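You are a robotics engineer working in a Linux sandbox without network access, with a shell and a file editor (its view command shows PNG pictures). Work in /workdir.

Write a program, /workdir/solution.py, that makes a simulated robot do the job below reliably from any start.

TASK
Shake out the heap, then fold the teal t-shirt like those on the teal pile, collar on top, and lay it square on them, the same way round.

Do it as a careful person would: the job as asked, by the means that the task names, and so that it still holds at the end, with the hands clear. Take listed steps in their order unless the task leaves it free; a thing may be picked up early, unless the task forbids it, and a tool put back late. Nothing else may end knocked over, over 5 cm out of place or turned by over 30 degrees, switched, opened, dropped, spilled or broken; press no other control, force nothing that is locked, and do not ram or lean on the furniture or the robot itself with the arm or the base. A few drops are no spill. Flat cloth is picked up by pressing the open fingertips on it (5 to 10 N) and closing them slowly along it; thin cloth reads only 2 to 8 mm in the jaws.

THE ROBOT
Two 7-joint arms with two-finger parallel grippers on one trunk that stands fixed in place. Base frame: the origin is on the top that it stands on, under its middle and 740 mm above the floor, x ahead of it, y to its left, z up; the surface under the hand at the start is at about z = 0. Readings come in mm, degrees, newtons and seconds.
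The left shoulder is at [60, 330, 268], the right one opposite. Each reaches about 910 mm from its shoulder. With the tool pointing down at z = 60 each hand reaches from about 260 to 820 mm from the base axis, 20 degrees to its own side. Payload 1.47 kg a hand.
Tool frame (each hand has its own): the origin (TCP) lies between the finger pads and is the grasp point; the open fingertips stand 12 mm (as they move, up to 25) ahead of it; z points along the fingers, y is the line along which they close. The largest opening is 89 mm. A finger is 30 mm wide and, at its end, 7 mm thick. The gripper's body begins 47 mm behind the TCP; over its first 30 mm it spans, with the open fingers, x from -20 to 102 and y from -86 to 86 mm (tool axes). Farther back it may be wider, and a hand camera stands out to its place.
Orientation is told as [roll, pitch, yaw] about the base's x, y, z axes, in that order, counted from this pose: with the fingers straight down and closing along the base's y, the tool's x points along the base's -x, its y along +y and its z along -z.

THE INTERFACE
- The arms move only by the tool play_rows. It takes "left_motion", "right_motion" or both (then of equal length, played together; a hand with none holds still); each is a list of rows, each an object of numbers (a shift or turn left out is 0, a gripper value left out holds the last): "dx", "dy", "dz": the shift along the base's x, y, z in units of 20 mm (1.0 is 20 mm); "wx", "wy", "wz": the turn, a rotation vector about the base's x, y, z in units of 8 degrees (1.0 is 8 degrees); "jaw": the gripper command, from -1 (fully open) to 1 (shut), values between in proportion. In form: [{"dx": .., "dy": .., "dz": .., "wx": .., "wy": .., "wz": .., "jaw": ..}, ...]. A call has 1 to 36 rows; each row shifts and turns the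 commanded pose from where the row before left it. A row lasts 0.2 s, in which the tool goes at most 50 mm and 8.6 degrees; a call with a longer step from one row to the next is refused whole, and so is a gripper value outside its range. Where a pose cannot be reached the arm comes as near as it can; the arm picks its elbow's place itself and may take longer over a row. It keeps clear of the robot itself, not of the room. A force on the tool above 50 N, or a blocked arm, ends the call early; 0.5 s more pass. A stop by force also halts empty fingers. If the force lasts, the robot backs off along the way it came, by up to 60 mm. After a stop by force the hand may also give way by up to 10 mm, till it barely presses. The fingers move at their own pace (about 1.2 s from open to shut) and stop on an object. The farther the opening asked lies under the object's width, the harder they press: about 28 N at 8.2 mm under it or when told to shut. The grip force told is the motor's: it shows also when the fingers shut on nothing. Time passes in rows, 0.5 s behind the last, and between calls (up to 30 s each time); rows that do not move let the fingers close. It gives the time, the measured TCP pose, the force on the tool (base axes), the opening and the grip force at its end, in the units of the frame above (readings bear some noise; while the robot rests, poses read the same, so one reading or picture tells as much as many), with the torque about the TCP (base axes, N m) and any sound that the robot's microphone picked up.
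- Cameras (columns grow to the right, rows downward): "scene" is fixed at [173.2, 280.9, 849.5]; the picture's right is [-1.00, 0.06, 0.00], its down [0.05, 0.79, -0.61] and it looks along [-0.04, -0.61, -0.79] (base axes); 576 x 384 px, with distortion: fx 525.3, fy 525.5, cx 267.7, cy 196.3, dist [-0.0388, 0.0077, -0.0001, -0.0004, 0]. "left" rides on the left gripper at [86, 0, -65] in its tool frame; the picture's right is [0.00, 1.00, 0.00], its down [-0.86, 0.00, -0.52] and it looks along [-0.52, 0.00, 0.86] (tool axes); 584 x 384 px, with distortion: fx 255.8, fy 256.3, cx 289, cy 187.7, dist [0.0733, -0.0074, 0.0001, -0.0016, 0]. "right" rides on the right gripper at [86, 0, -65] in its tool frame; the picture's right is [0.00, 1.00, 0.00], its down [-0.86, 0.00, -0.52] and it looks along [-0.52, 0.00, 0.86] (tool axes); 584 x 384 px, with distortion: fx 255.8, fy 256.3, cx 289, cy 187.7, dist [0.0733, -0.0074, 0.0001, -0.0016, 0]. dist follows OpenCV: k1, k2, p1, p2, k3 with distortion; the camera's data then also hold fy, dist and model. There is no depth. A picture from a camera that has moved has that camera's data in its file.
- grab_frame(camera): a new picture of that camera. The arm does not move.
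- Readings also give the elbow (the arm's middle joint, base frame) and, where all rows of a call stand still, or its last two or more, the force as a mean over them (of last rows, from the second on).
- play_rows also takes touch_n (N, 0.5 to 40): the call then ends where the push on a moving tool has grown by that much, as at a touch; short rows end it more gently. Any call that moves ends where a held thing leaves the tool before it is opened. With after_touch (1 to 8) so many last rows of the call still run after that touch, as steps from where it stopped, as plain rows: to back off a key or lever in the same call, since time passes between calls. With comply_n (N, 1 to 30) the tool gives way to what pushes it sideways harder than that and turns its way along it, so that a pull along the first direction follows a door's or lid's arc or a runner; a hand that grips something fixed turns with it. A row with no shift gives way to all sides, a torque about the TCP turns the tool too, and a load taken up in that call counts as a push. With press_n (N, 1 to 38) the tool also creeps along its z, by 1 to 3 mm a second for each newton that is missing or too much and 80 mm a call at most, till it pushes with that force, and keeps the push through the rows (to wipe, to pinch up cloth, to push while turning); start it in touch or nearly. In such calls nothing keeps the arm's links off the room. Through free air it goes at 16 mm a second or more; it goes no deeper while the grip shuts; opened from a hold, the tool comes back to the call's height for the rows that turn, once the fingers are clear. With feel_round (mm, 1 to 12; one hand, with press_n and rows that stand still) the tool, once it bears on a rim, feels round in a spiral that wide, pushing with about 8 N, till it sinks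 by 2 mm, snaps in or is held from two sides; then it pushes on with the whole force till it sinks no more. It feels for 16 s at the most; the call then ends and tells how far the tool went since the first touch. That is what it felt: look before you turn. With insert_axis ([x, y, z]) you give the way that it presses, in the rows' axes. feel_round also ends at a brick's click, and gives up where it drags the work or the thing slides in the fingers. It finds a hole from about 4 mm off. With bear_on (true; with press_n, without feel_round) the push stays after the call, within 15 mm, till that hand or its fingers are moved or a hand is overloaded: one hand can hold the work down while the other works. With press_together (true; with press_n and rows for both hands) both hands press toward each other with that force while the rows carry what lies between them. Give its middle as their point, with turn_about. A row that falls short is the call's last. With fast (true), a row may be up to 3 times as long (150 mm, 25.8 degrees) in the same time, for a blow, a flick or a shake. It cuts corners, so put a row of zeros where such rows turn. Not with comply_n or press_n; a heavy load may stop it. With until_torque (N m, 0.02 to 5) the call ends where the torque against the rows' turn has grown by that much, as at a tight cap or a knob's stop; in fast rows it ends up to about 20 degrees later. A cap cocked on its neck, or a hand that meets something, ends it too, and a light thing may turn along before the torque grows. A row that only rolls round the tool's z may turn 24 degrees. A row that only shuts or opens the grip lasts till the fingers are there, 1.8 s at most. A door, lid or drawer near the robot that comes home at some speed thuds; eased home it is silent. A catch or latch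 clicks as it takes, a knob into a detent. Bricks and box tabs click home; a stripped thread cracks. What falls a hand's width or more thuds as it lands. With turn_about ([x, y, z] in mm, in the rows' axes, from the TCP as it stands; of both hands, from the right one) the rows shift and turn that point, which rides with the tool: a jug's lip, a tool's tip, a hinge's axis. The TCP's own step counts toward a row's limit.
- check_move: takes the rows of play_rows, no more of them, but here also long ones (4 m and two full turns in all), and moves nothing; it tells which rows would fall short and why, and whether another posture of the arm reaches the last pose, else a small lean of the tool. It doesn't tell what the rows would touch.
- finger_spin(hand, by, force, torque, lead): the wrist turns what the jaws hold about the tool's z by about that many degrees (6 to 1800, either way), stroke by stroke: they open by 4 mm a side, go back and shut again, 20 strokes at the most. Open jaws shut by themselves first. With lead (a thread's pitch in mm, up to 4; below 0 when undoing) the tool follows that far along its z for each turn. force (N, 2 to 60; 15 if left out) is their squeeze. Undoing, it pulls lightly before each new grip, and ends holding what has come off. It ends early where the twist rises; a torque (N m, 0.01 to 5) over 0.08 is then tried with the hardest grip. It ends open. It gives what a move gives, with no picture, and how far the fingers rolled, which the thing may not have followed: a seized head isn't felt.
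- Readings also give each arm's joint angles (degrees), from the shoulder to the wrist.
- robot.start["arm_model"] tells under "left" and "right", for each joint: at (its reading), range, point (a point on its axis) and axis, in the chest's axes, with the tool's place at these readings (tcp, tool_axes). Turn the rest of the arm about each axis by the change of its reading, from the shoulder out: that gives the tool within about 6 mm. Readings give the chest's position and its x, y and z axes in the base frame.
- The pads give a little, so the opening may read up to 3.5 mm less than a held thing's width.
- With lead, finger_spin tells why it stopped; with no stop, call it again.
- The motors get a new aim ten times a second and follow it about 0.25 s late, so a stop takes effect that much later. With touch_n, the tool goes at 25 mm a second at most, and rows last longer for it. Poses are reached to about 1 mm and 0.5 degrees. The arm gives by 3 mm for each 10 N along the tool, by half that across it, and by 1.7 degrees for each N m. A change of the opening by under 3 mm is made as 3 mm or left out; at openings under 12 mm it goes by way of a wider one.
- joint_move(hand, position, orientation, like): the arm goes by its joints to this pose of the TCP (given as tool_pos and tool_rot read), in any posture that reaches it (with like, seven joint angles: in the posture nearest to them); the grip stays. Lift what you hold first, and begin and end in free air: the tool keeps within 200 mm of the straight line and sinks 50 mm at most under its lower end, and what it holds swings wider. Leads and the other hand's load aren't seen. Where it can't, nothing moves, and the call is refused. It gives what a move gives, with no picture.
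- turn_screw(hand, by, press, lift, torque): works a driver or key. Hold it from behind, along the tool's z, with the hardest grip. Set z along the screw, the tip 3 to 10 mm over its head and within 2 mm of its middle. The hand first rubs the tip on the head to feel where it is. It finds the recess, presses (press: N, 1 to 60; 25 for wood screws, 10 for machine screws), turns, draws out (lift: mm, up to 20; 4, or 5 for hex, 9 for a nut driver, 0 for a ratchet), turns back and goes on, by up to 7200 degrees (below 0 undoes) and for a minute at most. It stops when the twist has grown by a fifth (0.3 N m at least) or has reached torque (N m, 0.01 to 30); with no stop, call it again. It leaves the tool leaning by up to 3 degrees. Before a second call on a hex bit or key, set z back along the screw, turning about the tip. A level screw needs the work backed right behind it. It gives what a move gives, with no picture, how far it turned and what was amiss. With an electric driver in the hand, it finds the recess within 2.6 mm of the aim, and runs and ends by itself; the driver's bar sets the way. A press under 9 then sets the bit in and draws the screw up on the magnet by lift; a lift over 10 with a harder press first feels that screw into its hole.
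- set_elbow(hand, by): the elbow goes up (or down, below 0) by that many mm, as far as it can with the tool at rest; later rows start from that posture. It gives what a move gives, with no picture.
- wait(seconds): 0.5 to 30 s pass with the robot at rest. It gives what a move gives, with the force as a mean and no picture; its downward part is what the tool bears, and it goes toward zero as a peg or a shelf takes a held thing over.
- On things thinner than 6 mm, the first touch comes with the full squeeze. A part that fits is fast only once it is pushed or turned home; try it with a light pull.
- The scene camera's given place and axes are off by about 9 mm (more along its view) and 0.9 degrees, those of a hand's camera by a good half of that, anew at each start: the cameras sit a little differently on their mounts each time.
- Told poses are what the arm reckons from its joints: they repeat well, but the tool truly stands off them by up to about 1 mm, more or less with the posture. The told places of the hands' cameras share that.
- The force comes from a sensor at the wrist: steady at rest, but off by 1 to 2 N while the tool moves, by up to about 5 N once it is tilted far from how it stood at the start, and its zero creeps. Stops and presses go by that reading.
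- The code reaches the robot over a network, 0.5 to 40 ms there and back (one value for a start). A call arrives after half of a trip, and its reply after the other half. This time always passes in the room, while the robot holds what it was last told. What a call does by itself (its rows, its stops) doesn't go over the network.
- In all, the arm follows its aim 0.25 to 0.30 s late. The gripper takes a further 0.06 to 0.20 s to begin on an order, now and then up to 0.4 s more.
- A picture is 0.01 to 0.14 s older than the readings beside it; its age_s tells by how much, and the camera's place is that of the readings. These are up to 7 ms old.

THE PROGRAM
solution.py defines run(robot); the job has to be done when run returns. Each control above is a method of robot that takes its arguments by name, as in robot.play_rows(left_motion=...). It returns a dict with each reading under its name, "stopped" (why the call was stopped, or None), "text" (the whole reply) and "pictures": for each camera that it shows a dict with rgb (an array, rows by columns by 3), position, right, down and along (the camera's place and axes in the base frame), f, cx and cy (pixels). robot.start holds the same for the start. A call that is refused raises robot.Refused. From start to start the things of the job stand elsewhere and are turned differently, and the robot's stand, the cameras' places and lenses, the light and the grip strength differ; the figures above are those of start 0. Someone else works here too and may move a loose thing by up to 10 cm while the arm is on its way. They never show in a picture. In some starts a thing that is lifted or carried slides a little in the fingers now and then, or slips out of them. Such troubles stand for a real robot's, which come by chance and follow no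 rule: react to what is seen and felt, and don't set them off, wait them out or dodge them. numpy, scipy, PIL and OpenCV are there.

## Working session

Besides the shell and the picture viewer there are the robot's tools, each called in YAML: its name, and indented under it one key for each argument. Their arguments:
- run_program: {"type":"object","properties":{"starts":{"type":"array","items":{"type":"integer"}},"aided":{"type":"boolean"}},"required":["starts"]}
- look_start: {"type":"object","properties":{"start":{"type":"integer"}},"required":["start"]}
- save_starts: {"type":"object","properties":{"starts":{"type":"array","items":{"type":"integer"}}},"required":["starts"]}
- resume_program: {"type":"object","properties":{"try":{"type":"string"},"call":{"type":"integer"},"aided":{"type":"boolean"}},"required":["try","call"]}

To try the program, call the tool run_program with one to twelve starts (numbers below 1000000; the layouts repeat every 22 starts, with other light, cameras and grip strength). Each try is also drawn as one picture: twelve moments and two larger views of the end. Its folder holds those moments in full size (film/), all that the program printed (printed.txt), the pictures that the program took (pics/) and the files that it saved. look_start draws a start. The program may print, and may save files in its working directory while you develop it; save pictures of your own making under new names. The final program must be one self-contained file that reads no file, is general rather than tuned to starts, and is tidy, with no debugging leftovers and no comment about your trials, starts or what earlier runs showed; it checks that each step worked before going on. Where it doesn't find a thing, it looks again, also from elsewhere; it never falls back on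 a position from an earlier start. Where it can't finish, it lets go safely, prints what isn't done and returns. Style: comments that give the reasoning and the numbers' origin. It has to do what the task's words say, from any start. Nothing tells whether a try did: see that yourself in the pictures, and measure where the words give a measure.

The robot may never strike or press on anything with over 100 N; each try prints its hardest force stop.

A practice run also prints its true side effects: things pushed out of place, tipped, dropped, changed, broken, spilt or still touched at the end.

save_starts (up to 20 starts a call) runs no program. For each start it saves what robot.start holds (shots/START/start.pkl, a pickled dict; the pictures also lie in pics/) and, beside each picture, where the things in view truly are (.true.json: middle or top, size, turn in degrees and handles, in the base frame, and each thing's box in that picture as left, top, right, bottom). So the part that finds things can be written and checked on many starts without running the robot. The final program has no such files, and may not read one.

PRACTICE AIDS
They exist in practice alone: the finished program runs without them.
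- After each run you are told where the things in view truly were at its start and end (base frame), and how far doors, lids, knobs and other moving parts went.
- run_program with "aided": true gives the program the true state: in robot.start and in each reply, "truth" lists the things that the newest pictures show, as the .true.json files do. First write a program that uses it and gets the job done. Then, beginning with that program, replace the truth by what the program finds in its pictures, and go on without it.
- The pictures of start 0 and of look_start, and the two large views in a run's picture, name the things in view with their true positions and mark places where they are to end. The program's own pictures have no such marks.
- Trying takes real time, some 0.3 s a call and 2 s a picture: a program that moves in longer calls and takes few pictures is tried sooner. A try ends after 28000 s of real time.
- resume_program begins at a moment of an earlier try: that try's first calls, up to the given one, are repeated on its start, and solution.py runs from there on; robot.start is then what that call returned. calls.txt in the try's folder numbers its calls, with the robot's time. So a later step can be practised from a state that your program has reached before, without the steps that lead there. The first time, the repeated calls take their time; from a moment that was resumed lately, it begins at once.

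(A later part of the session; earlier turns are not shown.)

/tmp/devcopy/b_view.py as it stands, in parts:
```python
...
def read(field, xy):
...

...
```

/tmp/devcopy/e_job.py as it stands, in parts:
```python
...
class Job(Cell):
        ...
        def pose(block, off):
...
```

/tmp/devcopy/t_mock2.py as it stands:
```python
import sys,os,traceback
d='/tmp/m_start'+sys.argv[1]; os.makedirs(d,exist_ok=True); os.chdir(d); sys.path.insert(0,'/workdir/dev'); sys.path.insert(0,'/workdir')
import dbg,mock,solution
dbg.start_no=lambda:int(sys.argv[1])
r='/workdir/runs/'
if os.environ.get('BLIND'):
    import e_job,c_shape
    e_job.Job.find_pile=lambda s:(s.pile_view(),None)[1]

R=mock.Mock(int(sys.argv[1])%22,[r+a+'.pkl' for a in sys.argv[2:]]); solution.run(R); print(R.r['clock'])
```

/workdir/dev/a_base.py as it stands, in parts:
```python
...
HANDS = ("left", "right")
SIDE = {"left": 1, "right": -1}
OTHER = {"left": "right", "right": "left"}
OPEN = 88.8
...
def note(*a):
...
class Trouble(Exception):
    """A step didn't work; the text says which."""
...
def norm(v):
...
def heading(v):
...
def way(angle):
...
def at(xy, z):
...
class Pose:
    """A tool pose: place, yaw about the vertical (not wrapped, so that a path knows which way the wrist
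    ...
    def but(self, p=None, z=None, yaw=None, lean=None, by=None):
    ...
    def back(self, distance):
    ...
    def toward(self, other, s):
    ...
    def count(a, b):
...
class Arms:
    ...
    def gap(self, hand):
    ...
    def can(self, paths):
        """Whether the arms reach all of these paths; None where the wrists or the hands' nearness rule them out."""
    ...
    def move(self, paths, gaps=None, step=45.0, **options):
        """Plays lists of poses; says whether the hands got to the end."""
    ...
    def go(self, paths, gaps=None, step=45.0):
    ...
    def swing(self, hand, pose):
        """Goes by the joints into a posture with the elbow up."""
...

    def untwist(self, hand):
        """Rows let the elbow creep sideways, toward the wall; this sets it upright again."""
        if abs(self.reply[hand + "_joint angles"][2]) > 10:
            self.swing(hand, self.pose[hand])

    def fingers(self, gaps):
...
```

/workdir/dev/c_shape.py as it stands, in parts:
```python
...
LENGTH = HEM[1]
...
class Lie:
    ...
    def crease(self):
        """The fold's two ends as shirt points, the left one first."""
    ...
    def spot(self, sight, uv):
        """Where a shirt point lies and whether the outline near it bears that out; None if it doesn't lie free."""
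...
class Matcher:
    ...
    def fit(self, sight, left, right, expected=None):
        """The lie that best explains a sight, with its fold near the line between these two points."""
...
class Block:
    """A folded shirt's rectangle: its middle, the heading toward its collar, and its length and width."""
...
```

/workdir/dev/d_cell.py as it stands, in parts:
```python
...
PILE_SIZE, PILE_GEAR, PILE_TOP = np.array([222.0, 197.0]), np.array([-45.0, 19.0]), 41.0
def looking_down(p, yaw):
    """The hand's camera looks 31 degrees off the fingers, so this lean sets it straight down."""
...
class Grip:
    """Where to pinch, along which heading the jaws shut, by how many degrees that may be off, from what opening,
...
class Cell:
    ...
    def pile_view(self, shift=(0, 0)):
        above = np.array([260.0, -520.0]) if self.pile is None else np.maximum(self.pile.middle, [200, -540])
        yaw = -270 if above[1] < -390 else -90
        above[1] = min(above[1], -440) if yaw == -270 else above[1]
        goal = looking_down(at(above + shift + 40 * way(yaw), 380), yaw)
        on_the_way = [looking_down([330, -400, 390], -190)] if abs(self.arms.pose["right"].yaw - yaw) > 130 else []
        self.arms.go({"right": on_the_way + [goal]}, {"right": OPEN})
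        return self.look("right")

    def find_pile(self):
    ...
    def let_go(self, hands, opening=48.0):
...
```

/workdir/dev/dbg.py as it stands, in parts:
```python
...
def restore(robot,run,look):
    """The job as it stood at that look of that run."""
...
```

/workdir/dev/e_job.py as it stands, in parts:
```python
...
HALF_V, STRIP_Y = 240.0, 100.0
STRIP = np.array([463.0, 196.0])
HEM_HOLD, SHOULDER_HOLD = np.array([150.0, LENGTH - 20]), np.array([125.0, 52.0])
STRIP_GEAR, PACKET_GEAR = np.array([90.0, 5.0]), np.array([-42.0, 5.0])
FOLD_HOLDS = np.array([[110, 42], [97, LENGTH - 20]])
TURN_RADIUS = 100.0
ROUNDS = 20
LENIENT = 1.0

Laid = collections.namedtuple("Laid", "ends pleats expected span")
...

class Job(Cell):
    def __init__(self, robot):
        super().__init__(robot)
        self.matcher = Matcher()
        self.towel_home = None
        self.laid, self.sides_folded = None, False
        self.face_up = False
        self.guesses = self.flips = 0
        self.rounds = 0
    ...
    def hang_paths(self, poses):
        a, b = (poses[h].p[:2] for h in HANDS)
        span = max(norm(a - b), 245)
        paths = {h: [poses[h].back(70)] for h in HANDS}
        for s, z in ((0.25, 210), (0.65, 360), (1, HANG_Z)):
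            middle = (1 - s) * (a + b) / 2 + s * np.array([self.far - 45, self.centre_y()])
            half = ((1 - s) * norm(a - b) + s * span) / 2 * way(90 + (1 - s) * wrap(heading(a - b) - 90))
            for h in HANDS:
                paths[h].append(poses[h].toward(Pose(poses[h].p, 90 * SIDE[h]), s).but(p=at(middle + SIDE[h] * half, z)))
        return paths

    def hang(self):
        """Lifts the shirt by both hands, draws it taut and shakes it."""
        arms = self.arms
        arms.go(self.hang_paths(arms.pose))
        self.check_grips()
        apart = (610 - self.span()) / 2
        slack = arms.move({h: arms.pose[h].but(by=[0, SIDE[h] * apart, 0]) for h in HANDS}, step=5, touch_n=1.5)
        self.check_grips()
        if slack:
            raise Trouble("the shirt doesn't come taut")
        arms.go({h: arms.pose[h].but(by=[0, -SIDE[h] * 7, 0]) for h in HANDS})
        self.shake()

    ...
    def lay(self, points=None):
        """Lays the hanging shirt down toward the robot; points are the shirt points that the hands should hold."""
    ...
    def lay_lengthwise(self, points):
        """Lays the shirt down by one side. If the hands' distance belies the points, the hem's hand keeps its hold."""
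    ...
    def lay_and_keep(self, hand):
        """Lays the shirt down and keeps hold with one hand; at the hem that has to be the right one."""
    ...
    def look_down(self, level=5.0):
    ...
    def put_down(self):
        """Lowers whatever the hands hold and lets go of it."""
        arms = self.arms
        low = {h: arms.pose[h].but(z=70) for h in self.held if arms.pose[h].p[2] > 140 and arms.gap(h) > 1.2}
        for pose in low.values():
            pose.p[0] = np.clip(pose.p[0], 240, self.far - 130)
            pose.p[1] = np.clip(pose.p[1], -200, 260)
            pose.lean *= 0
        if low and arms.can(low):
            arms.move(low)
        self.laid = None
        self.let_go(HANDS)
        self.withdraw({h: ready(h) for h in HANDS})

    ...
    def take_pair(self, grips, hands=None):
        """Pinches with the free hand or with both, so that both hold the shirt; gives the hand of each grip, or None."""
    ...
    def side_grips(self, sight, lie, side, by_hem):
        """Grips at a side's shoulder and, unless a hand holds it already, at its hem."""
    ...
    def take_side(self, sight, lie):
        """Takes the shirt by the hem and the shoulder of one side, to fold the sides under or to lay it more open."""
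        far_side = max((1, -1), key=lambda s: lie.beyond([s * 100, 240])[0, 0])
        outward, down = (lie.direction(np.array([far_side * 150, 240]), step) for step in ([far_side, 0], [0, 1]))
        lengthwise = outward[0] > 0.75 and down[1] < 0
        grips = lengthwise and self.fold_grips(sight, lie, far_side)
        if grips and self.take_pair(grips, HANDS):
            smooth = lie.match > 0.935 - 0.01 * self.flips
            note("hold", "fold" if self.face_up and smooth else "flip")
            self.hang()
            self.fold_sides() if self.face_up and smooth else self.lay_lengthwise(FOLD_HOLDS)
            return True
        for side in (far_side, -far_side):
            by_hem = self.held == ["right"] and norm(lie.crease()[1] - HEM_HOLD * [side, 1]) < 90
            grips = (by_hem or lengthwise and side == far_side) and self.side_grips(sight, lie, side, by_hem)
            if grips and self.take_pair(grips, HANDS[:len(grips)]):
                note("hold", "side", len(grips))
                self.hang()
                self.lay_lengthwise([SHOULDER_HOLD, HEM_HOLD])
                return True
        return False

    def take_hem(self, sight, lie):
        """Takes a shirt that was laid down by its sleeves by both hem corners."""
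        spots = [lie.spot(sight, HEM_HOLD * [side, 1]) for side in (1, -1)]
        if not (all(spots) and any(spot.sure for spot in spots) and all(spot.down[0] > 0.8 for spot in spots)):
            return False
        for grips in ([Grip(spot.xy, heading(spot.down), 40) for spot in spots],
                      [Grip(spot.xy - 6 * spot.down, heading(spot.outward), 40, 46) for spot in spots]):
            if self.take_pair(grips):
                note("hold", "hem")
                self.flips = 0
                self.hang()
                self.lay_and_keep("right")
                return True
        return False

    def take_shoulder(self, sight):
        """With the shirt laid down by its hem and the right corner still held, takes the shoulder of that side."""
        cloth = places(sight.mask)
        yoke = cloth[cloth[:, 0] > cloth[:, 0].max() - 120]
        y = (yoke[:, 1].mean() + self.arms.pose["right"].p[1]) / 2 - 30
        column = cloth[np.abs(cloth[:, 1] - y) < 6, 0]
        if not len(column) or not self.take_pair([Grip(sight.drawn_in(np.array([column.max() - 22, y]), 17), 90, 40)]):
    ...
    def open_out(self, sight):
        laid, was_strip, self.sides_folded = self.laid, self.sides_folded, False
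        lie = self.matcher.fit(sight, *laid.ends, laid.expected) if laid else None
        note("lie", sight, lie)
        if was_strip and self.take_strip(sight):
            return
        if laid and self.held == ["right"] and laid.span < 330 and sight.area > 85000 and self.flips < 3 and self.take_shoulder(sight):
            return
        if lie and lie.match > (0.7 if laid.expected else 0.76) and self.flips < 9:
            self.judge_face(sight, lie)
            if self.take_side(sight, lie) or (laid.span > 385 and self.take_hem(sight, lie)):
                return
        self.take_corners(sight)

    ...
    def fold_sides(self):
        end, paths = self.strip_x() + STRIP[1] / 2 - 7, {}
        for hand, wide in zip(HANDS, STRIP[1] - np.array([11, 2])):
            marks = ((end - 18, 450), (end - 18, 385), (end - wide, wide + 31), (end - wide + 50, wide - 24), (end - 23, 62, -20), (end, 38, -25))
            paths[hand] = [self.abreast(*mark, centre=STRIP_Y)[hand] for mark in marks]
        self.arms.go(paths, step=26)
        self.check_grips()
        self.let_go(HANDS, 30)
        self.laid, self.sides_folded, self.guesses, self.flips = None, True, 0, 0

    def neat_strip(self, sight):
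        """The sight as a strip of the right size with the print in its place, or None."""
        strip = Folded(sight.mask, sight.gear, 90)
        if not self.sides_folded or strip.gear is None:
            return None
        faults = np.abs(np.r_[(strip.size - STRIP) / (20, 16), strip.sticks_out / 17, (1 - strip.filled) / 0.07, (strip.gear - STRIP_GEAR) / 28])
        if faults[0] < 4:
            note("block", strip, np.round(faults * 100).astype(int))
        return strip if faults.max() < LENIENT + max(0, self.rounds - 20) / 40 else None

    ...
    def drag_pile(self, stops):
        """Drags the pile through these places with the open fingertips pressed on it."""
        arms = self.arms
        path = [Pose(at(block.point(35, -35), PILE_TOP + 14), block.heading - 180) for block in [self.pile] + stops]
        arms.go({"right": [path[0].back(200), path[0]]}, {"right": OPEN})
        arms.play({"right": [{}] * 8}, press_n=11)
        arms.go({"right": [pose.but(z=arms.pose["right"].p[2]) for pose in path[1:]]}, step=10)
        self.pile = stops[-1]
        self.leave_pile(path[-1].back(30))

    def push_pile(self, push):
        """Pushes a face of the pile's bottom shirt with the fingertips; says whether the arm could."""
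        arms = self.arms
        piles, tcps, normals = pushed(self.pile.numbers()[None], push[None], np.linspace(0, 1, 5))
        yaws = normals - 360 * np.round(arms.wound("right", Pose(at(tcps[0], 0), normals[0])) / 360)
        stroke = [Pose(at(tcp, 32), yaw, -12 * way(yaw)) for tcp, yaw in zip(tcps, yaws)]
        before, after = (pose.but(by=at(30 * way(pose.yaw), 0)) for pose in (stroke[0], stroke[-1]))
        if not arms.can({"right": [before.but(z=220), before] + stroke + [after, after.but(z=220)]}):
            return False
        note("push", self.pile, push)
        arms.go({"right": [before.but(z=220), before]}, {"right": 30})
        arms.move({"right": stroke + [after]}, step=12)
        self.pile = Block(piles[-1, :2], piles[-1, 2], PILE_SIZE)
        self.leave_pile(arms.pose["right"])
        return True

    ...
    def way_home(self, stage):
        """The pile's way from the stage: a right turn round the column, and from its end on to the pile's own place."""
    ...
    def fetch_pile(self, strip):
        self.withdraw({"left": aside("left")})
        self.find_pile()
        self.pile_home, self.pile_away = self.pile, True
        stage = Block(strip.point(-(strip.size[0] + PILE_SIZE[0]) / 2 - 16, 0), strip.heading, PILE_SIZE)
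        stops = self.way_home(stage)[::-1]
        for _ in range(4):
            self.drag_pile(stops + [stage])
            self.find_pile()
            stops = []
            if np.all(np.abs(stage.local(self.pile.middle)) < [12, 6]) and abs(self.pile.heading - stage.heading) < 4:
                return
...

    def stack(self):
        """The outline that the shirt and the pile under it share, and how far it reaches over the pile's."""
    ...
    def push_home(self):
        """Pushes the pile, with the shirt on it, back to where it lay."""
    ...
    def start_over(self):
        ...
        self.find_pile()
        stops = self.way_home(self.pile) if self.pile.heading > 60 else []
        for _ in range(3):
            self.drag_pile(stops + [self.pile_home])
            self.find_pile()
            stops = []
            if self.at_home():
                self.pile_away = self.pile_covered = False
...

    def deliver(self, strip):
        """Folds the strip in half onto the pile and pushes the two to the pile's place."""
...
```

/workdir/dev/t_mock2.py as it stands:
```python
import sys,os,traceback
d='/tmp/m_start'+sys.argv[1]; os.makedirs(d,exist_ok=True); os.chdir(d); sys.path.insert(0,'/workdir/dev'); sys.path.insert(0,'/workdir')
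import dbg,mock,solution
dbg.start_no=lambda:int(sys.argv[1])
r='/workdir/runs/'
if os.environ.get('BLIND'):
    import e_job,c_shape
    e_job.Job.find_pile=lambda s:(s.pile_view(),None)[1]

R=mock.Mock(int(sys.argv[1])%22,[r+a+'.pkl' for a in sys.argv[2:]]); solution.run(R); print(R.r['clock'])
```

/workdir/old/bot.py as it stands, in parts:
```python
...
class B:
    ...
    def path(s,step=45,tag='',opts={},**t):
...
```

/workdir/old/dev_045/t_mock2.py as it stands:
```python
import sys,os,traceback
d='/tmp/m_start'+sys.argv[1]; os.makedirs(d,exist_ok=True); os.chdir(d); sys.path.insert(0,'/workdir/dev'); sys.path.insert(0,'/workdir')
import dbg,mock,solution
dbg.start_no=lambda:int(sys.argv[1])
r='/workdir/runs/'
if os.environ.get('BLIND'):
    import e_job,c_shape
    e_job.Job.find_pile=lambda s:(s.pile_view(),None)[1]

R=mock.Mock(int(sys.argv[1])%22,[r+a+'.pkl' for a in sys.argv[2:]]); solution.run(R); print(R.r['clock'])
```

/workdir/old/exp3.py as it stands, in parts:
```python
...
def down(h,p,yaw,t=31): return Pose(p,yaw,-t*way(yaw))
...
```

```bash
cd /workdir/dev; grep -h -B1 "^# home" ../runs/04[35]_start*/log.txt | grep stack | cut -c1-120; python3 - <<'E'
def sub(f,pairs):
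    s=open(f).read()
    for a,b in pairs:
        assert s.count(a)==1,(f,a,s.count(a))
        s=s.replace(a,b)
    open(f,'w').write(s)
sub('a_base.py',[('''    def untwist(self, hand):''','''    def travel(self, hand, pose):
        if not self.swing(hand, pose):
            raise Trouble(f"the {hand} arm doesn't get there")

    def untwist(self, hand):''')])
sub('d_cell.py',[('''        yaw = -270 if above[1] < -390 else -90
        above[1] = min(above[1], -440) if yaw == -270 else above[1]
        goal = looking_down(at(above + shift + 40 * way(yaw), 380), yaw)
        on_the_way = [looking_down([330, -400, 390], -190)] if abs(self.arms.pose["right"].yaw - yaw) > 130 else []
        self.arms.go({"right": on_the_way + [goal]}, {"right": OPEN})
''','''        self.arms.travel("right", looking_down(at(above + shift + [0, 40], 380), -270))
        if self.arms.gap("right") < OPEN - 5:
            self.arms.fingers({"right": OPEN})
'''),
('''        arms = self.arms
        goals = {h: goal for h, goal in goals.items() if norm''','''        arms = self.arms
        for hand, goal in goals.items():
            if arms.pose[hand].p[2] > 200 and abs(arms.pose[hand].yaw - goal.yaw) > 120:
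                arms.swing(hand, goal)
        goals = {h: goal for h, goal in goals.items() if norm''')])
sub('e_job.py',[
('STRIP = np.array([463.0, 196.0])','STRIP = np.array([469.0, 198.0])'),
('np.array([90.0, 5.0]), np.array([-42.0, 5.0])','np.array([87.0, 2.0]), np.array([-39.0, 2.0])'),
('[[110, 42], [97, LENGTH - 20]]','[[103, 39], [99, LENGTH - 20]]'),
('''paths[h].append(poses[h].toward(Pose(poses[h].p, 90 * SIDE[h]), s)''','''paths[h].append(poses[h].toward(Pose(poses[h].p, 90 * SIDE[h], lean), s)'''),
('''        span = max(norm(a - b), 245)
''','''        span, lean = max(norm(a - b), 245), (max(0, self.far - 490) / 4, 0)
'''),
('''        if low and arms.can(low):
            arms.move(low)
''','''        if low and not (arms.can(low) and arms.move(low)):
            keeper = min(low)
            self.let_go([OTHER[keeper]])
            arms.swing(keeper, Pose([270, 150 * SIDE[keeper], 220], 90 * SIDE[keeper]))
'''),
('''                self.lay_lengthwise([SHOULDER_HOLD, HEM_HOLD])
                return True
        return False

    def take_hem''','''                self.lay_lengthwise([SHOULDER_HOLD, HEM_HOLD])
                return True
        return outward[0] > 0.75 and down[1] > 0 and lie.match > 0.85 and self.turn_round(sight, lie, far_side)

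    def turn_round(self, sight, lie, side):
        """A shirt with its hem to the left is laid open by its far side, which bares both hem corners, and then taken by these."""
        if self.held == ["left"] and norm(lie.crease()[0] - HEM_HOLD * [-side, 1]) < 90:
            corner = lie.spot(sight, HEM_HOLD * [side, 1])
            if corner and self.take_pair([Grip(corner.xy, heading(corner.down), 40)]):
                note("hold", "round2")
                self.flips = 0
                self.hang()
                self.lay_and_keep("right")
                return True
        grips = self.side_grips(sight, lie, side, False)
        if not (grips and self.take_pair(grips, HANDS[::-1])):
            return False
        note("hold", "round1")
        self.hang()
        self.lay([HEM_HOLD, SHOULDER_HOLD])
        self.flips += 3
        self.let_go(["right"])
        return True

    def take_hem'''),
('''        lie = self.matcher.fit(sight, *laid.ends, laid.expected) if laid else None
''','''        lie = self.matcher.fit(sight, *laid.ends, laid.expected) if laid else None
        if laid and laid.expected and lie.match < 0.93:
            unbiased = self.matcher.fit(sight, *laid.ends)
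            lie = unbiased if unbiased.match > max(lie.match + 0.012, 0.85) else lie
'''),
('(laid.span > 385 and self.take_hem(sight, lie))','(laid.span > 340 and lie.offset > 30 and self.take_hem(sight, lie))'),
('STRIP[1] - np.array([11, 2])','STRIP[1] - np.array([7, -1])'),
('(strip.size - STRIP) / (20, 16), strip.sticks_out / 17, (1 - strip.filled) / 0.07','(strip.size - STRIP) / (14, 15), strip.sticks_out / 17, (1 - strip.filled) / 0.026'),
('if faults[0] < 4:','if faults[0] < 6:'),
('''        arms.go({"right": [path[0].back(200), path[0]]}, {"right": OPEN})
''','''        arms.travel("right", path[0].back(200))
        arms.go({"right": path[0]}, {"right": OPEN})
'''),
('''        if not arms.can({"right": [before.but(z=220), before] + stroke + [after, after.but(z=220)]}):
            return False
''','''        if not (arms.swing("right", before.but(z=220)) and arms.can({"right": [before] + stroke + [after, after.but(z=220)]})):
            return False
'''),
('''        arms.go({"right": [before.but(z=220), before]}, {"right": 30})
        arms.move({"right": stroke + [after]}, step=12)
        self.pile = Block(piles[-1, :2], piles[-1, 2], PILE_SIZE)
''','''        if arms.move({"right": before}, {"right": 30}):
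            arms.move({"right": stroke + [after]}, step=12)
            self.pile = Block(piles[-1, :2], piles[-1, 2], PILE_SIZE)
'''),
('''        stops = self.way_home(stage)[::-1]
        for _ in range(4):
            self.drag_pile(stops + [stage])
            self.find_pile()
            stops = []
''','''        for _ in range(4):
            self.drag_pile((self.way_home(stage)[::-1] if self.pile.heading < 60 else []) + [stage])
            self.find_pile()
'''),
('''        stops = self.way_home(self.pile) if self.pile.heading > 60 else []
        for _ in range(3):
            self.drag_pile(stops + [self.pile_home])
            self.find_pile()
            stops = []
''','''        for _ in range(3):
            self.drag_pile((self.way_home(self.pile) if self.pile.heading > 60 else []) + [self.pile_home])
            self.find_pile()
'''),
])
E
grep -n "def stack" -A62 e_job.py | head -90
```

```text
# stack <[  70. -521.] 13.0 [240. 201.]> fill 1.00 out 5 gear [-44.2  14.1] <[  77. -519.] 9.5 [222. 197.]> 18.54
# stack <[ 168. -539.] 17.8 [232. 206.]> fill 1.00 out 8 gear [-36.8  10. ] <[ 176. -549.] 21.3 [222. 197.]> 18.29
# stack <[ 265. -520.] -20.2 [232. 198.]> fill 1.00 out 11 gear [-36.2   7.9] <[ 280. -527.] -13.2 [222. 197.]> 26.94
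# stack <[  94. -552.] 29.6 [247. 208.]> fill 0.97 out 6 gear [-50.7  -5. ] <[  93. -556.] 31.6 [222. 197.]> 20.13
# stack <[ 234. -484.] -5.1 [233. 211.]> fill 0.99 out 4 gear [-35.4  -2.5] <[ 243. -484.] -7.6 [222. 197.]> 16.39
# stack <[ 128. -503.] 17.8 [235. 201.]> fill 1.00 out 9 gear [-39.3  16.5] <[ 136. -505.] 17.8 [222. 197.]> 15.4
# stack <[  79. -502.] 3.5 [245. 198.]> fill 0.99 out 6 gear [-45.8  14.4] <[  87. -510.] 3.5 [222. 197.]> 20.32
# stack <[ 168. -538.] -29.2 [233. 199.]> fill 0.99 out 8 gear [-37.8   8.9] <[ 173. -546.] -31.2 [222. 197.]> 17.65
# stack <[  94. -552.] 16.4 [240. 200.]> fill 0.99 out 7 gear [-40.8   6.7] <[  98. -566.] 13.4 [222. 197.]> 23.96
# stack <[ 147. -510.] 13.6 [236. 197.]> fill 1.00 out 6 gear [-40.2  14.7] <[ 158. -513.] 16.1 [222. 197.]> 18.5
507:    def stack(self):
508-        """The outline that the shirt and the pile under it share, and how far it reaches over the pile's."""
509-        plan = self.pile_view().plan(PILE_TOP + 8)
510-        found = [m for m in patches(shirts(plan), 20000) if norm(places(m).mean(0) - self.pile.middle) < 120]
511-        if not found:
512-            raise Trouble("the pile isn't seen")
513-        stack = Folded(found[0], places(yellow(plan) & found[0]), self.pile.heading)
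514-        note("stack", stack, self.pile, self.pile.outside(outline(found[0])).max())
515-        return stack, self.pile.outside(outline(found[0])).max()
516-
517-    def at_home(self):
518-        return norm(self.pile.middle - self.pile_home.middle) < 38 and abs(self.pile.heading - self.pile_home.heading) < 23
519-
520-    def push_home(self):
521-        """Pushes the pile, with the shirt on it, back to where it lay."""
522-        for _ in range(14):
523-            pushes = first_pushes(self.pile.numbers(), self.pile_home.numbers(), self.arms.foot["right"], self.far)
524-            if not any(self.push_pile(push) for push in pushes[:12]):
525-                break
526-            stack, _ = self.stack()
527-            self.pile = Block(stack.middle, stack.heading, PILE_SIZE)
528-        note("home", self.pile, self.pile_home)
529-        if not self.at_home():
530-            raise Trouble("the pile isn't back in its place")
531-
532-    def start_over(self):
533-        """Takes the shirt off the pile, if it lies there, and drags the pile back."""
534-        arms = self.arms
535-        self.withdraw({"left": aside("left"), "right": ready("right")})
536-        if self.pile_covered:
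537-            grips = {"right": Grip(self.pile.point(60, 0), self.pile.heading, 40, level=PILE_TOP + 35)}
538-            away = [Pose([300, y, z], -90, (0, lean)) for y, z, lean in ((-230, 480, 10), (140, 480, 30), (140, 160, 10))]
539-            poses = self.plan_pinch(grips, {"right": -140}, lambda p: {"right": [p["right"].but(z=300)] + away})
540-            if not poses:
541-                raise Trouble("the shirt on the pile is out of reach")
542-            arms.go({"right": approach(poses["right"])}, {"right": grips["right"].opening})
543-            arms.play({"right": [{}] * 22 + [{"jaw": 1}, {}]}, press_n=5)
544-            arms.go({"right": [poses["right"].but(z=300)] + away})
545-            self.let_go(["right"], OPEN)
546-            self.withdraw({"right": ready("right")})
547-        self.find_pile()
548-        for _ in range(3):
549-            self.drag_pile((self.way_home(self.pile) if self.pile.heading > 60 else []) + [self.pile_home])
550-            self.find_pile()
551-            if self.at_home():
552-                self.pile_away = self.pile_covered = False
553-                return
554-        raise Trouble("the pile isn't back in its place")
555-
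556-    def deliver(self, strip):
557-        """Folds the strip in half onto the pile and pushes the two to the pile's place."""
558-        self.sides_folded = False
559-        self.fetch_pile(strip)
560-        self.fold_onto_pile(strip)
561-        stack, overhang = self.stack()
562-        note("scene", self.robot)
563-        if stack.gear is None or overhang > 24 * LENIENT or np.any(np.abs(stack.gear - PACKET_GEAR) > [22, 35]):
564-            raise Trouble("the shirt doesn't lie square on the pile")
565-        self.push_home()
566-
567-    def work(self):
568-        for self.rounds in range(ROUNDS):
569-            try:
```

```bash
cd /workdir/runs/045_start2; ls | head -20; ls pics | head -8; ls pics | wc -l; head -c 1500 calls.txt; cat pics/$(ls pics | grep json | sed -n 5p) | head -c 900; ls film
```

```text
calls.txt
film
film.png
l012.pkl
l013.pkl
l014.pkl
l015.pkl
l016.pkl
l017.pkl
l018.pkl
l019.pkl
l020.pkl
log.txt
pics
printed.txt
s001.pkl
s002.pkl
s003.pkl
s004.pkl
s005.pkl
000_left.json
000_left.png
000_right.json
000_right.png
000_scene.json
000_scene.png
004_left.json
004_left.png
64
1 7.4 s joint_move
2 8.9 s joint_move
3 9.0 s grab_frame
4 11.6 s play_rows
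5 11.6 s grab_frame
6 13.3 s play_rows
7 13.4 s grab_frame
8 15.8 s play_rows
9 15.8 s grab_frame
10 18.9 s play_rows
11 20.4 s joint_move
12 20.4 s grab_frame
13 23.0 s play_rows
14 23.1 s grab_frame
15 24.6 s play_rows
16 24.6 s grab_frame
17 27.0 s play_rows
18 27.1 s grab_frame
19 29.9 s play_rows
20 35.6 s play_rows
21 35.6 s grab_frame
22 35.8 s check_move
23 41.6 s play_rows
24 41.6 s grab_frame
25 45.0 s play_rows
26 47.8 s play_rows
27 51.7 s play_rows
28 53.7 s play_rows
29 53.7 s check_move
30 56.9 s play_rows
31 58.5 s joint_move
32 58.6 s grab_frame
33 58.6 s check_move
34 61.0 s play_rows
35 62.7 s joint_move
36 62.7 s grab_frame
37 62.9 s check_move
38 64.8 s play_rows
39 66.2 s joint_move
40 66.2 s check_move
41 70.3 s play_rows
42 73.1 s play_rows
43 77.8 s play_rows
44 79.8 s play_rows
45 84.5 s play_rows
46 84.6 s check_move
47 87.2 s play_rows
48 88.6 s joint_move
49 88.6 s grab_frame
50 89.0 s check_move
51 91.9 s play_rows
52 94.3 s play_rows
53 97.6 s play_rows
54 101.5 s play_rows
55 102.4 s play_rows
56 104.3 s play_rows
57 104.4 s check_move
58 110.3 s play_rows
59 111.9 s play_rows
60 111.9 s check_move
61 116.1 s play_rows
62 117.4 s joint_move
63 117.4 s grab_frame
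64 118.2 s check_move
65 121.1 s play_rows
66 127.3 s play_rows
67 131.7 s play_rows
68 134.2 s play_rows
69 134.9 s play_rows
70 137.7 s play_rows
71 137.7 s check_move
72 142.6 s play_rows
73 144.0 s play_rows{"position": [301.6, -20.0, 475.8], "right": [-0.9427, -0.0944, -0.3202], "down": [-0.0926, 0.9955, -0.0207], "along": [0.3207, 0.0103, -0.9471], "f": 255.8, "cx": 289.0, "cy": 187.7, "fy": 256.3, "dist": [0.0733, -0.0074, 0.0001, -0.0016, 0], "model": "radial", "age_s": 0.107}00_0s.png
01_25s.png
02_42s.png
03_66s.png
04_94s.png
05_127s.png
06_151s.png
07_188s.png
08_238s.png
09_298s.png
10_351s.png
11_431s.png
```

```bash
cd /workdir/dev; python3 - <<'E'
def sub(f,pairs):
    s=open(f).read()
    for a,b in pairs:
        assert s.count(a)==1,(f,a,s.count(a))
        s=s.replace(a,b)
    open(f,'w').write(s)
sub('e_job.py',[
('''        stack, overhang = self.stack()
        note("scene", self.robot)
        if stack.gear is None or overhang > 24 * LENIENT or np.any(np.abs(stack.gear - PACKET_GEAR) > [22, 35]):
            raise Trouble("the shirt doesn't lie square on the pile")
        self.push_home()
''','''        stack, overhang = self.stack()
        note("scene", self.robot)
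        if overhang > 24 or not neat_stack(stack):
            raise Trouble("the shirt doesn't lie square on the pile")
        self.push_home()
        if not neat_stack(self.stack()[0]):
            raise Trouble("the shirt has slid on the pile")
'''),
('''class Job(Cell):''','''def neat_stack(stack):
    return (stack.gear is not None and np.all(np.abs(stack.gear - PACKET_GEAR) < [22, 32]) and stack.sticks_out < 18
            and np.all(stack.size < PILE_SIZE + [28, 24]))


class Job(Cell):'''),
('ROUNDS = 20','ROUNDS = 28'),
('LENIENT + max(0, self.rounds - 20) / 40','1 + max(0, self.rounds - 25) / 50'),
('LENIENT = 1.0\n',''),
])
E
python3 t_open.py 045 17,21 2>&1 | cut -c1-200; python3 t_open.py 043 0,10,12 2>&1 | cut -c1-200
```

```text
17 14 span 440 area 85 print 6400 m 0.86 was [] now [] [{'l': [395, 27]}]
17 15 span 347 area 93 print 0 m 0.89 was [] now [] [{'r': [435, 120]}]
17 16 span 295 area 101 print 3028 m 0.67 was ['shoulder'] now [('shoulder',)] [{'l': [390, -104]}]
17 17 span 348 area 131 print 0 m 0.85 was [] now [] [{'r': [499, 7], 'l': [308, 257]}]
17 18 span 344 area 137 print 4804 m 0.89 was [] now [] [{'l': [507, -89]}]
17 20 span 482 area 85 print 4284 m 0.84 was ['hem'] now [] [{'l': [457, -34]}]
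17 21 span 288 area 135 print 0 m 0.87 was ['shoulder'] now [('shoulder',)] [{'l': [432, -96]}]
17 22 span 385 area 133 print 6184 m 0.91 was ['side'] now [('round1',)] [{'r': [428, -98], 'l': [292, 264]}]
17 23 span 423 area 128 print 0 m 0.95 was ['flip'] now [('round1',)] [{'r': [364, -154], 'l': [298, 222]}]
17 24 span 421 area 125 print 6336 m 0.94 was [] now [('round1',)] [{'r': [409, -124], 'l': [290, 250]}]
17 25 span 362 area 133 print 0 m 0.88 was [] now [('round1',)] [{'r': [440, -178], 'l': [418, 208]}]
17 26 span 363 area 121 print 4428 m 0.9 was [] now [] [{'r': [507, -20]}]
17 27 span 433 area 91 print 0 m 0.9 was ['side'] now [('side', 1)] [{'l': [380, 20]}]
17 28 span 332 area 78 print 5992 m 0.72 was ['side'] now [('side', 2)] [{'l': [344, 186], 'r': [136, -140]}]
17 29 span 435 area 64 print 3164 m 0.61 was [] now [] [{'l': [274, -111]}]
17 31 span 416 area 89 print 0 m 0.85 was [] now [] [{'l': [441, 19]}]
21 14 span 453 area 108 print 0 m 0.92 was ['hem'] now [('hem',)] [{'r': [486, -94], 'l': [426, 200]}]
21 15 span 309 area 156 print 0 m 0.96 was ['shoulder'] now [('shoulder',)] [{'l': [462, -109]}]
21 16 span 387 area 124 print 3016 m 0.9 was ['flip'] now [('flip',)] [{'l': [278, 238], 'r': [292, -160]}]
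21 17 span 418 area 120 print 0 m 0.96 was ['flip'] now [('flip',)] [{'l': [291, 202], 'r': [304, -215]}]
21 18 span 424 area 121 print 1840 m 0.96 was ['fold'] now [('fold',)] [{'l': [309, 204], 'r': [301, -210]}]
21 28 span 444 area 98 print 872 m 0.88 was ['hem'] now [] [{'l': [476, -72]}]
21 29 span 287 area 134 print 0 m 0.82 was ['shoulder'] now [('shoulder',)] [{'l': [424, -97]}]
21 30 span 381 area 129 print 5980 m 0.87 was [] now [('round1',)] [{'r': [435, -93], 'l': [272, 244]}]
21 31 span 333 area 118 print 0 m 0.87 was [] now [] [{'l': [482, -138]}]
21 32 span 344 area 115 print 1716 m 0.91 was [] now [('hem',)] [{'r': [426, -201], 'l': [496, 76]}]
21 33 span 382 area 82 print 0 m 0.8 was [] now [] [{'l': [417, 52]}]
21 35 span 506 area 110 print 0 m 0.89 was ['hem'] now [('hem',)] [{'r': [482, -148], 'l': [488, 138]}]
21 36 span 289 area 135 print 6448 m 0.88 was ['shoulder'] now [('shoulder',)] [{'l': [450, -101]}]
21 37 span 367 area 114 print 0 m 0.85 was ['side'] now [('side', 2)] [{'l': [330, 192], 'r': [338, -144]}]
0 14 span 427 area 82 print 0 m 0.76 was [] now [] [{'l': [422, -116]}]
0 15 span 366 area 93 print 6240 m 0.74 was [] now [] [{'r': [403, 117]}]
0 16 span 286 area 113 print 0 m 0.84 was ['shoulder'] now [('shoulder',)] [{'l': [412, -116]}]
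0 17 span 338 area 106 print 1620 m 0.86 was ['flip'] now [('round1',)] [{'r': [200, -197], 'l': [338, 134]}]
0 18 span 432 area 108 print 0 m 0.93 was [] now [('round1',)] [{'r': [342, -118], 'l': [160, 236]}]
0 19 span 393 area 135 print 5392 m 0.9 was ['side'] now [('side', 2)] [{'l': [284, 202], 'r': [414, -176]}]
0 20 span 423 area 108 print 0 m 0.96 was [] now [('round1',)] [{'r': [246, -182], 'l': [262, 220]}]
0 22 span 498 area 93 print 0 m 0.87 was ['side'] now [('side', 1)] [{'l': [396, 46]}]
0 23 span 403 area 116 print 2816 m 0.85 was ['flip'] now [('flip',)] [{'l': [282, 229], 'r': [188, -144]}]
0 24 span 418 area 129 print 0 m 0.97 was ['flip'] now [('flip',)] [{'l': [282, 201], 'r': [261, -220]}]
0 25 span 423 area 127 print 1764 m 0.96 was ['fold'] now [('fold',)] [{'l': [272, 205], 'r': [261, -212]}]
10 14 span 437 area 112 print 3580 m 0.93 was ['hem'] now [('hem',)] [{'r': [328, -156], 'l': [369, 131]}]
10 15 span 299 area 120 print 0 m 0.87 was ['shoulder'] now [('shoulder',)] [{'l': [388, -108]}]
10 16 span 369 area 104 print 832 m 0.8 was ['side'] now [('side', 2)] [{'l': [238, 216], 'r': [254, -118]}]
10 17 span 360 area 120 print 0 m 0.91 was ['flip'] now [('flip',)] [{'l': [259, 160], 'r': [221, -218]}]
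10 18 span 396 area 113 print 1780 m 0.92 was ['fold'] now [('fold',)] [{'l': [252, 183], 'r': [234, -193]}]
10 20 span 394 area 127 print 0 m 0.96 was ['flip'] now [('flip',)] [{'l': [236, 199], 'r': [220, -220]}]
10 21 span 430 area 122 print 1764 m 0.95 was ['fold'] now [('fold',)] [{'l': [262, 208], 'r': [223, -203]}]
10 28 span 427 area 102 print 0 m 0.86 was ['hem'] now [] [{'l': [346, -139]}]
10 29 span 390 area 115 print 2816 m 0.87 was ['hem'] now [] [{'l': [404, 3]}]
10 30 span 393 area 109 print 0 m 0.9 was [] now [('round1',)] [{'r': [222, -200], 'l': [258, 172]}]
12 14 span 395 area 85 print 6440 m 0.9 was [] now [] [{'l': [378, 21]}]
12 15 span 328 area 54 print 0 m 0.57 was [] now [] [{'l': [307, 129]}]
12 17 span 487 area 115 print 0 m 0.87 was ['hem'] now [('hem',)] [{'r': [506, -102], 'l': [475, 197]}]
12 18 span 291 area 92 print 5764 m 0.75 was ['shoulder'] now [('shoulder',)] [{'l': [436, -104]}]
12 19 span 403 area 105 print 0 m 0.8 was ['side'] now [('side', 2)] [{'l': [322, 204], 'r': [306, -102]}]
12 20 span 312 area 120 print 3320 m 0.89 was ['flip'] now [('flip',)] [{'l': [333, 140], 'r': [282, -233]}]
12 21 span 425 area 119 print 0 m 0.95 was ['flip'] now [('flip',)] [{'l': [326, 199], 'r': [298, -210]}]
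12 22 span 426 area 120 print 1908 m 0.92 was ['side'] now [('side', 2)] [{'l': [356, 194], 'r': [260, -194]}]
12 23 span 426 area 86 print 0 m 0.81 was [] now [] [{'l': [380, 8], 'r': [175, -243]}]
12 24 span 366 area 109 print 1244 m 0.89 was [] now [] [{'r': [470, -8]}]
12 25 span 389 area 104 print 2292 m 0.92 was ['hem'] now [('hem',)] [{'r': [426, -147], 'l': [434, 148]}]
12 26 span 311 area 148 print 6640 m 0.89 was ['shoulder'] now [('shoulder',)] [{'l': [476, -110]}]
```

```bash
cd /workdir; python3 dev/t_mock2.py 3 043_start3/v017 043_start3/v018 043_start3/v019 043_start3/v020 043_start3/v022 043_start3/v023 043_start3/v024 2>&1 | tail -3; cat > solution.py <<'E'
import sys; sys.path.insert(0,'/workdir/dev'); import dbg
from e_job import *
def run(robot):
    job=dbg.restore(robot,'043_start3',17)
    sight=job.look_down(); strip=job.neat_strip(sight); job.deliver(strip)
E
python3 dev/t_mock2.py 3 043_start3/v017 043_start3/v018 043_start3/v019 043_start3/v020 043_start3/v021 043_start3/v022 043_start3/v023 043_start3/v024 2>&1 | tail -3; grep "^#" /tmp/m_start3/log.txt | cut -c1-150
cat > solution.py <<'E'
import sys; sys.path.insert(0,'/workdir/dev'); import dbg
from e_job import run
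E
rm -rf old/dev_046; cp -r dev old/dev_046
```

```text
Not done: the towel isn't seen
Not done: the towel isn't seen
33.9
64.2
# block <[301. 100.] 90.0 [466. 196.]> fill 1.00 out 11 gear [89.7 11.1] [22 14 65  2  9 33]
# pile <[ 174. -566.] 22.0 [222. 197.]> 0.92
# pile <[ 301. -262.] 89.9 [222. 197.]> 0.92
# hold half (20, 8) (6, 6)
# pinch {'left': <[223. 112.  33.] 180 [ 6. -0.]>, 'right': <[379. 112.  33.] -180 [-6.  0.]>}
# stack <[ 296. -267.] 89.4 [233. 205.]> fill 1.00 out 10 gear [-35.   11.7] <[ 301. -262.] 89.9 [222. 197.]> 12.68
# push <[ 301. -262.] 89.9 [222. 197.]> [  0. 120.   0.]
# stack <[ 296. -387.] 88.9 [232. 205.]> fill 1.00 out 10 gear [-35.1  11.6] <[ 301. -382.] 89.9 [222. 197.]> 12.68
# push <[ 296. -387.] 88.9 [222. 197.]> [ 0. 85. -1.]
# stack <[ 267. -470.] 60.6 [233. 206.]> fill 1.00 out 10 gear [-35.5  12.2] <[ 274. -469.] 61.1 [222. 197.]> 14.27
# push <[ 267. -470.] 60.6 [222. 197.]> [  0. 120.  -1.]
# stack <[ 168. -539.] 17.8 [232. 206.]> fill 1.00 out 8 gear [-36.8  10. ] <[ 176. -549.] 21.3 [222. 197.]> 18.29
# home <[ 168. -539.] 17.8 [222. 197.]> <[ 174. -566.] 22.0 [222. 197.]>
# stack <[ 168. -539.] 17.8 [232. 206.]> fill 1.00 out 8 gear [-36.8  10. ] <[ 168. -539.] 17.8 [222. 197.]> 13.13
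```

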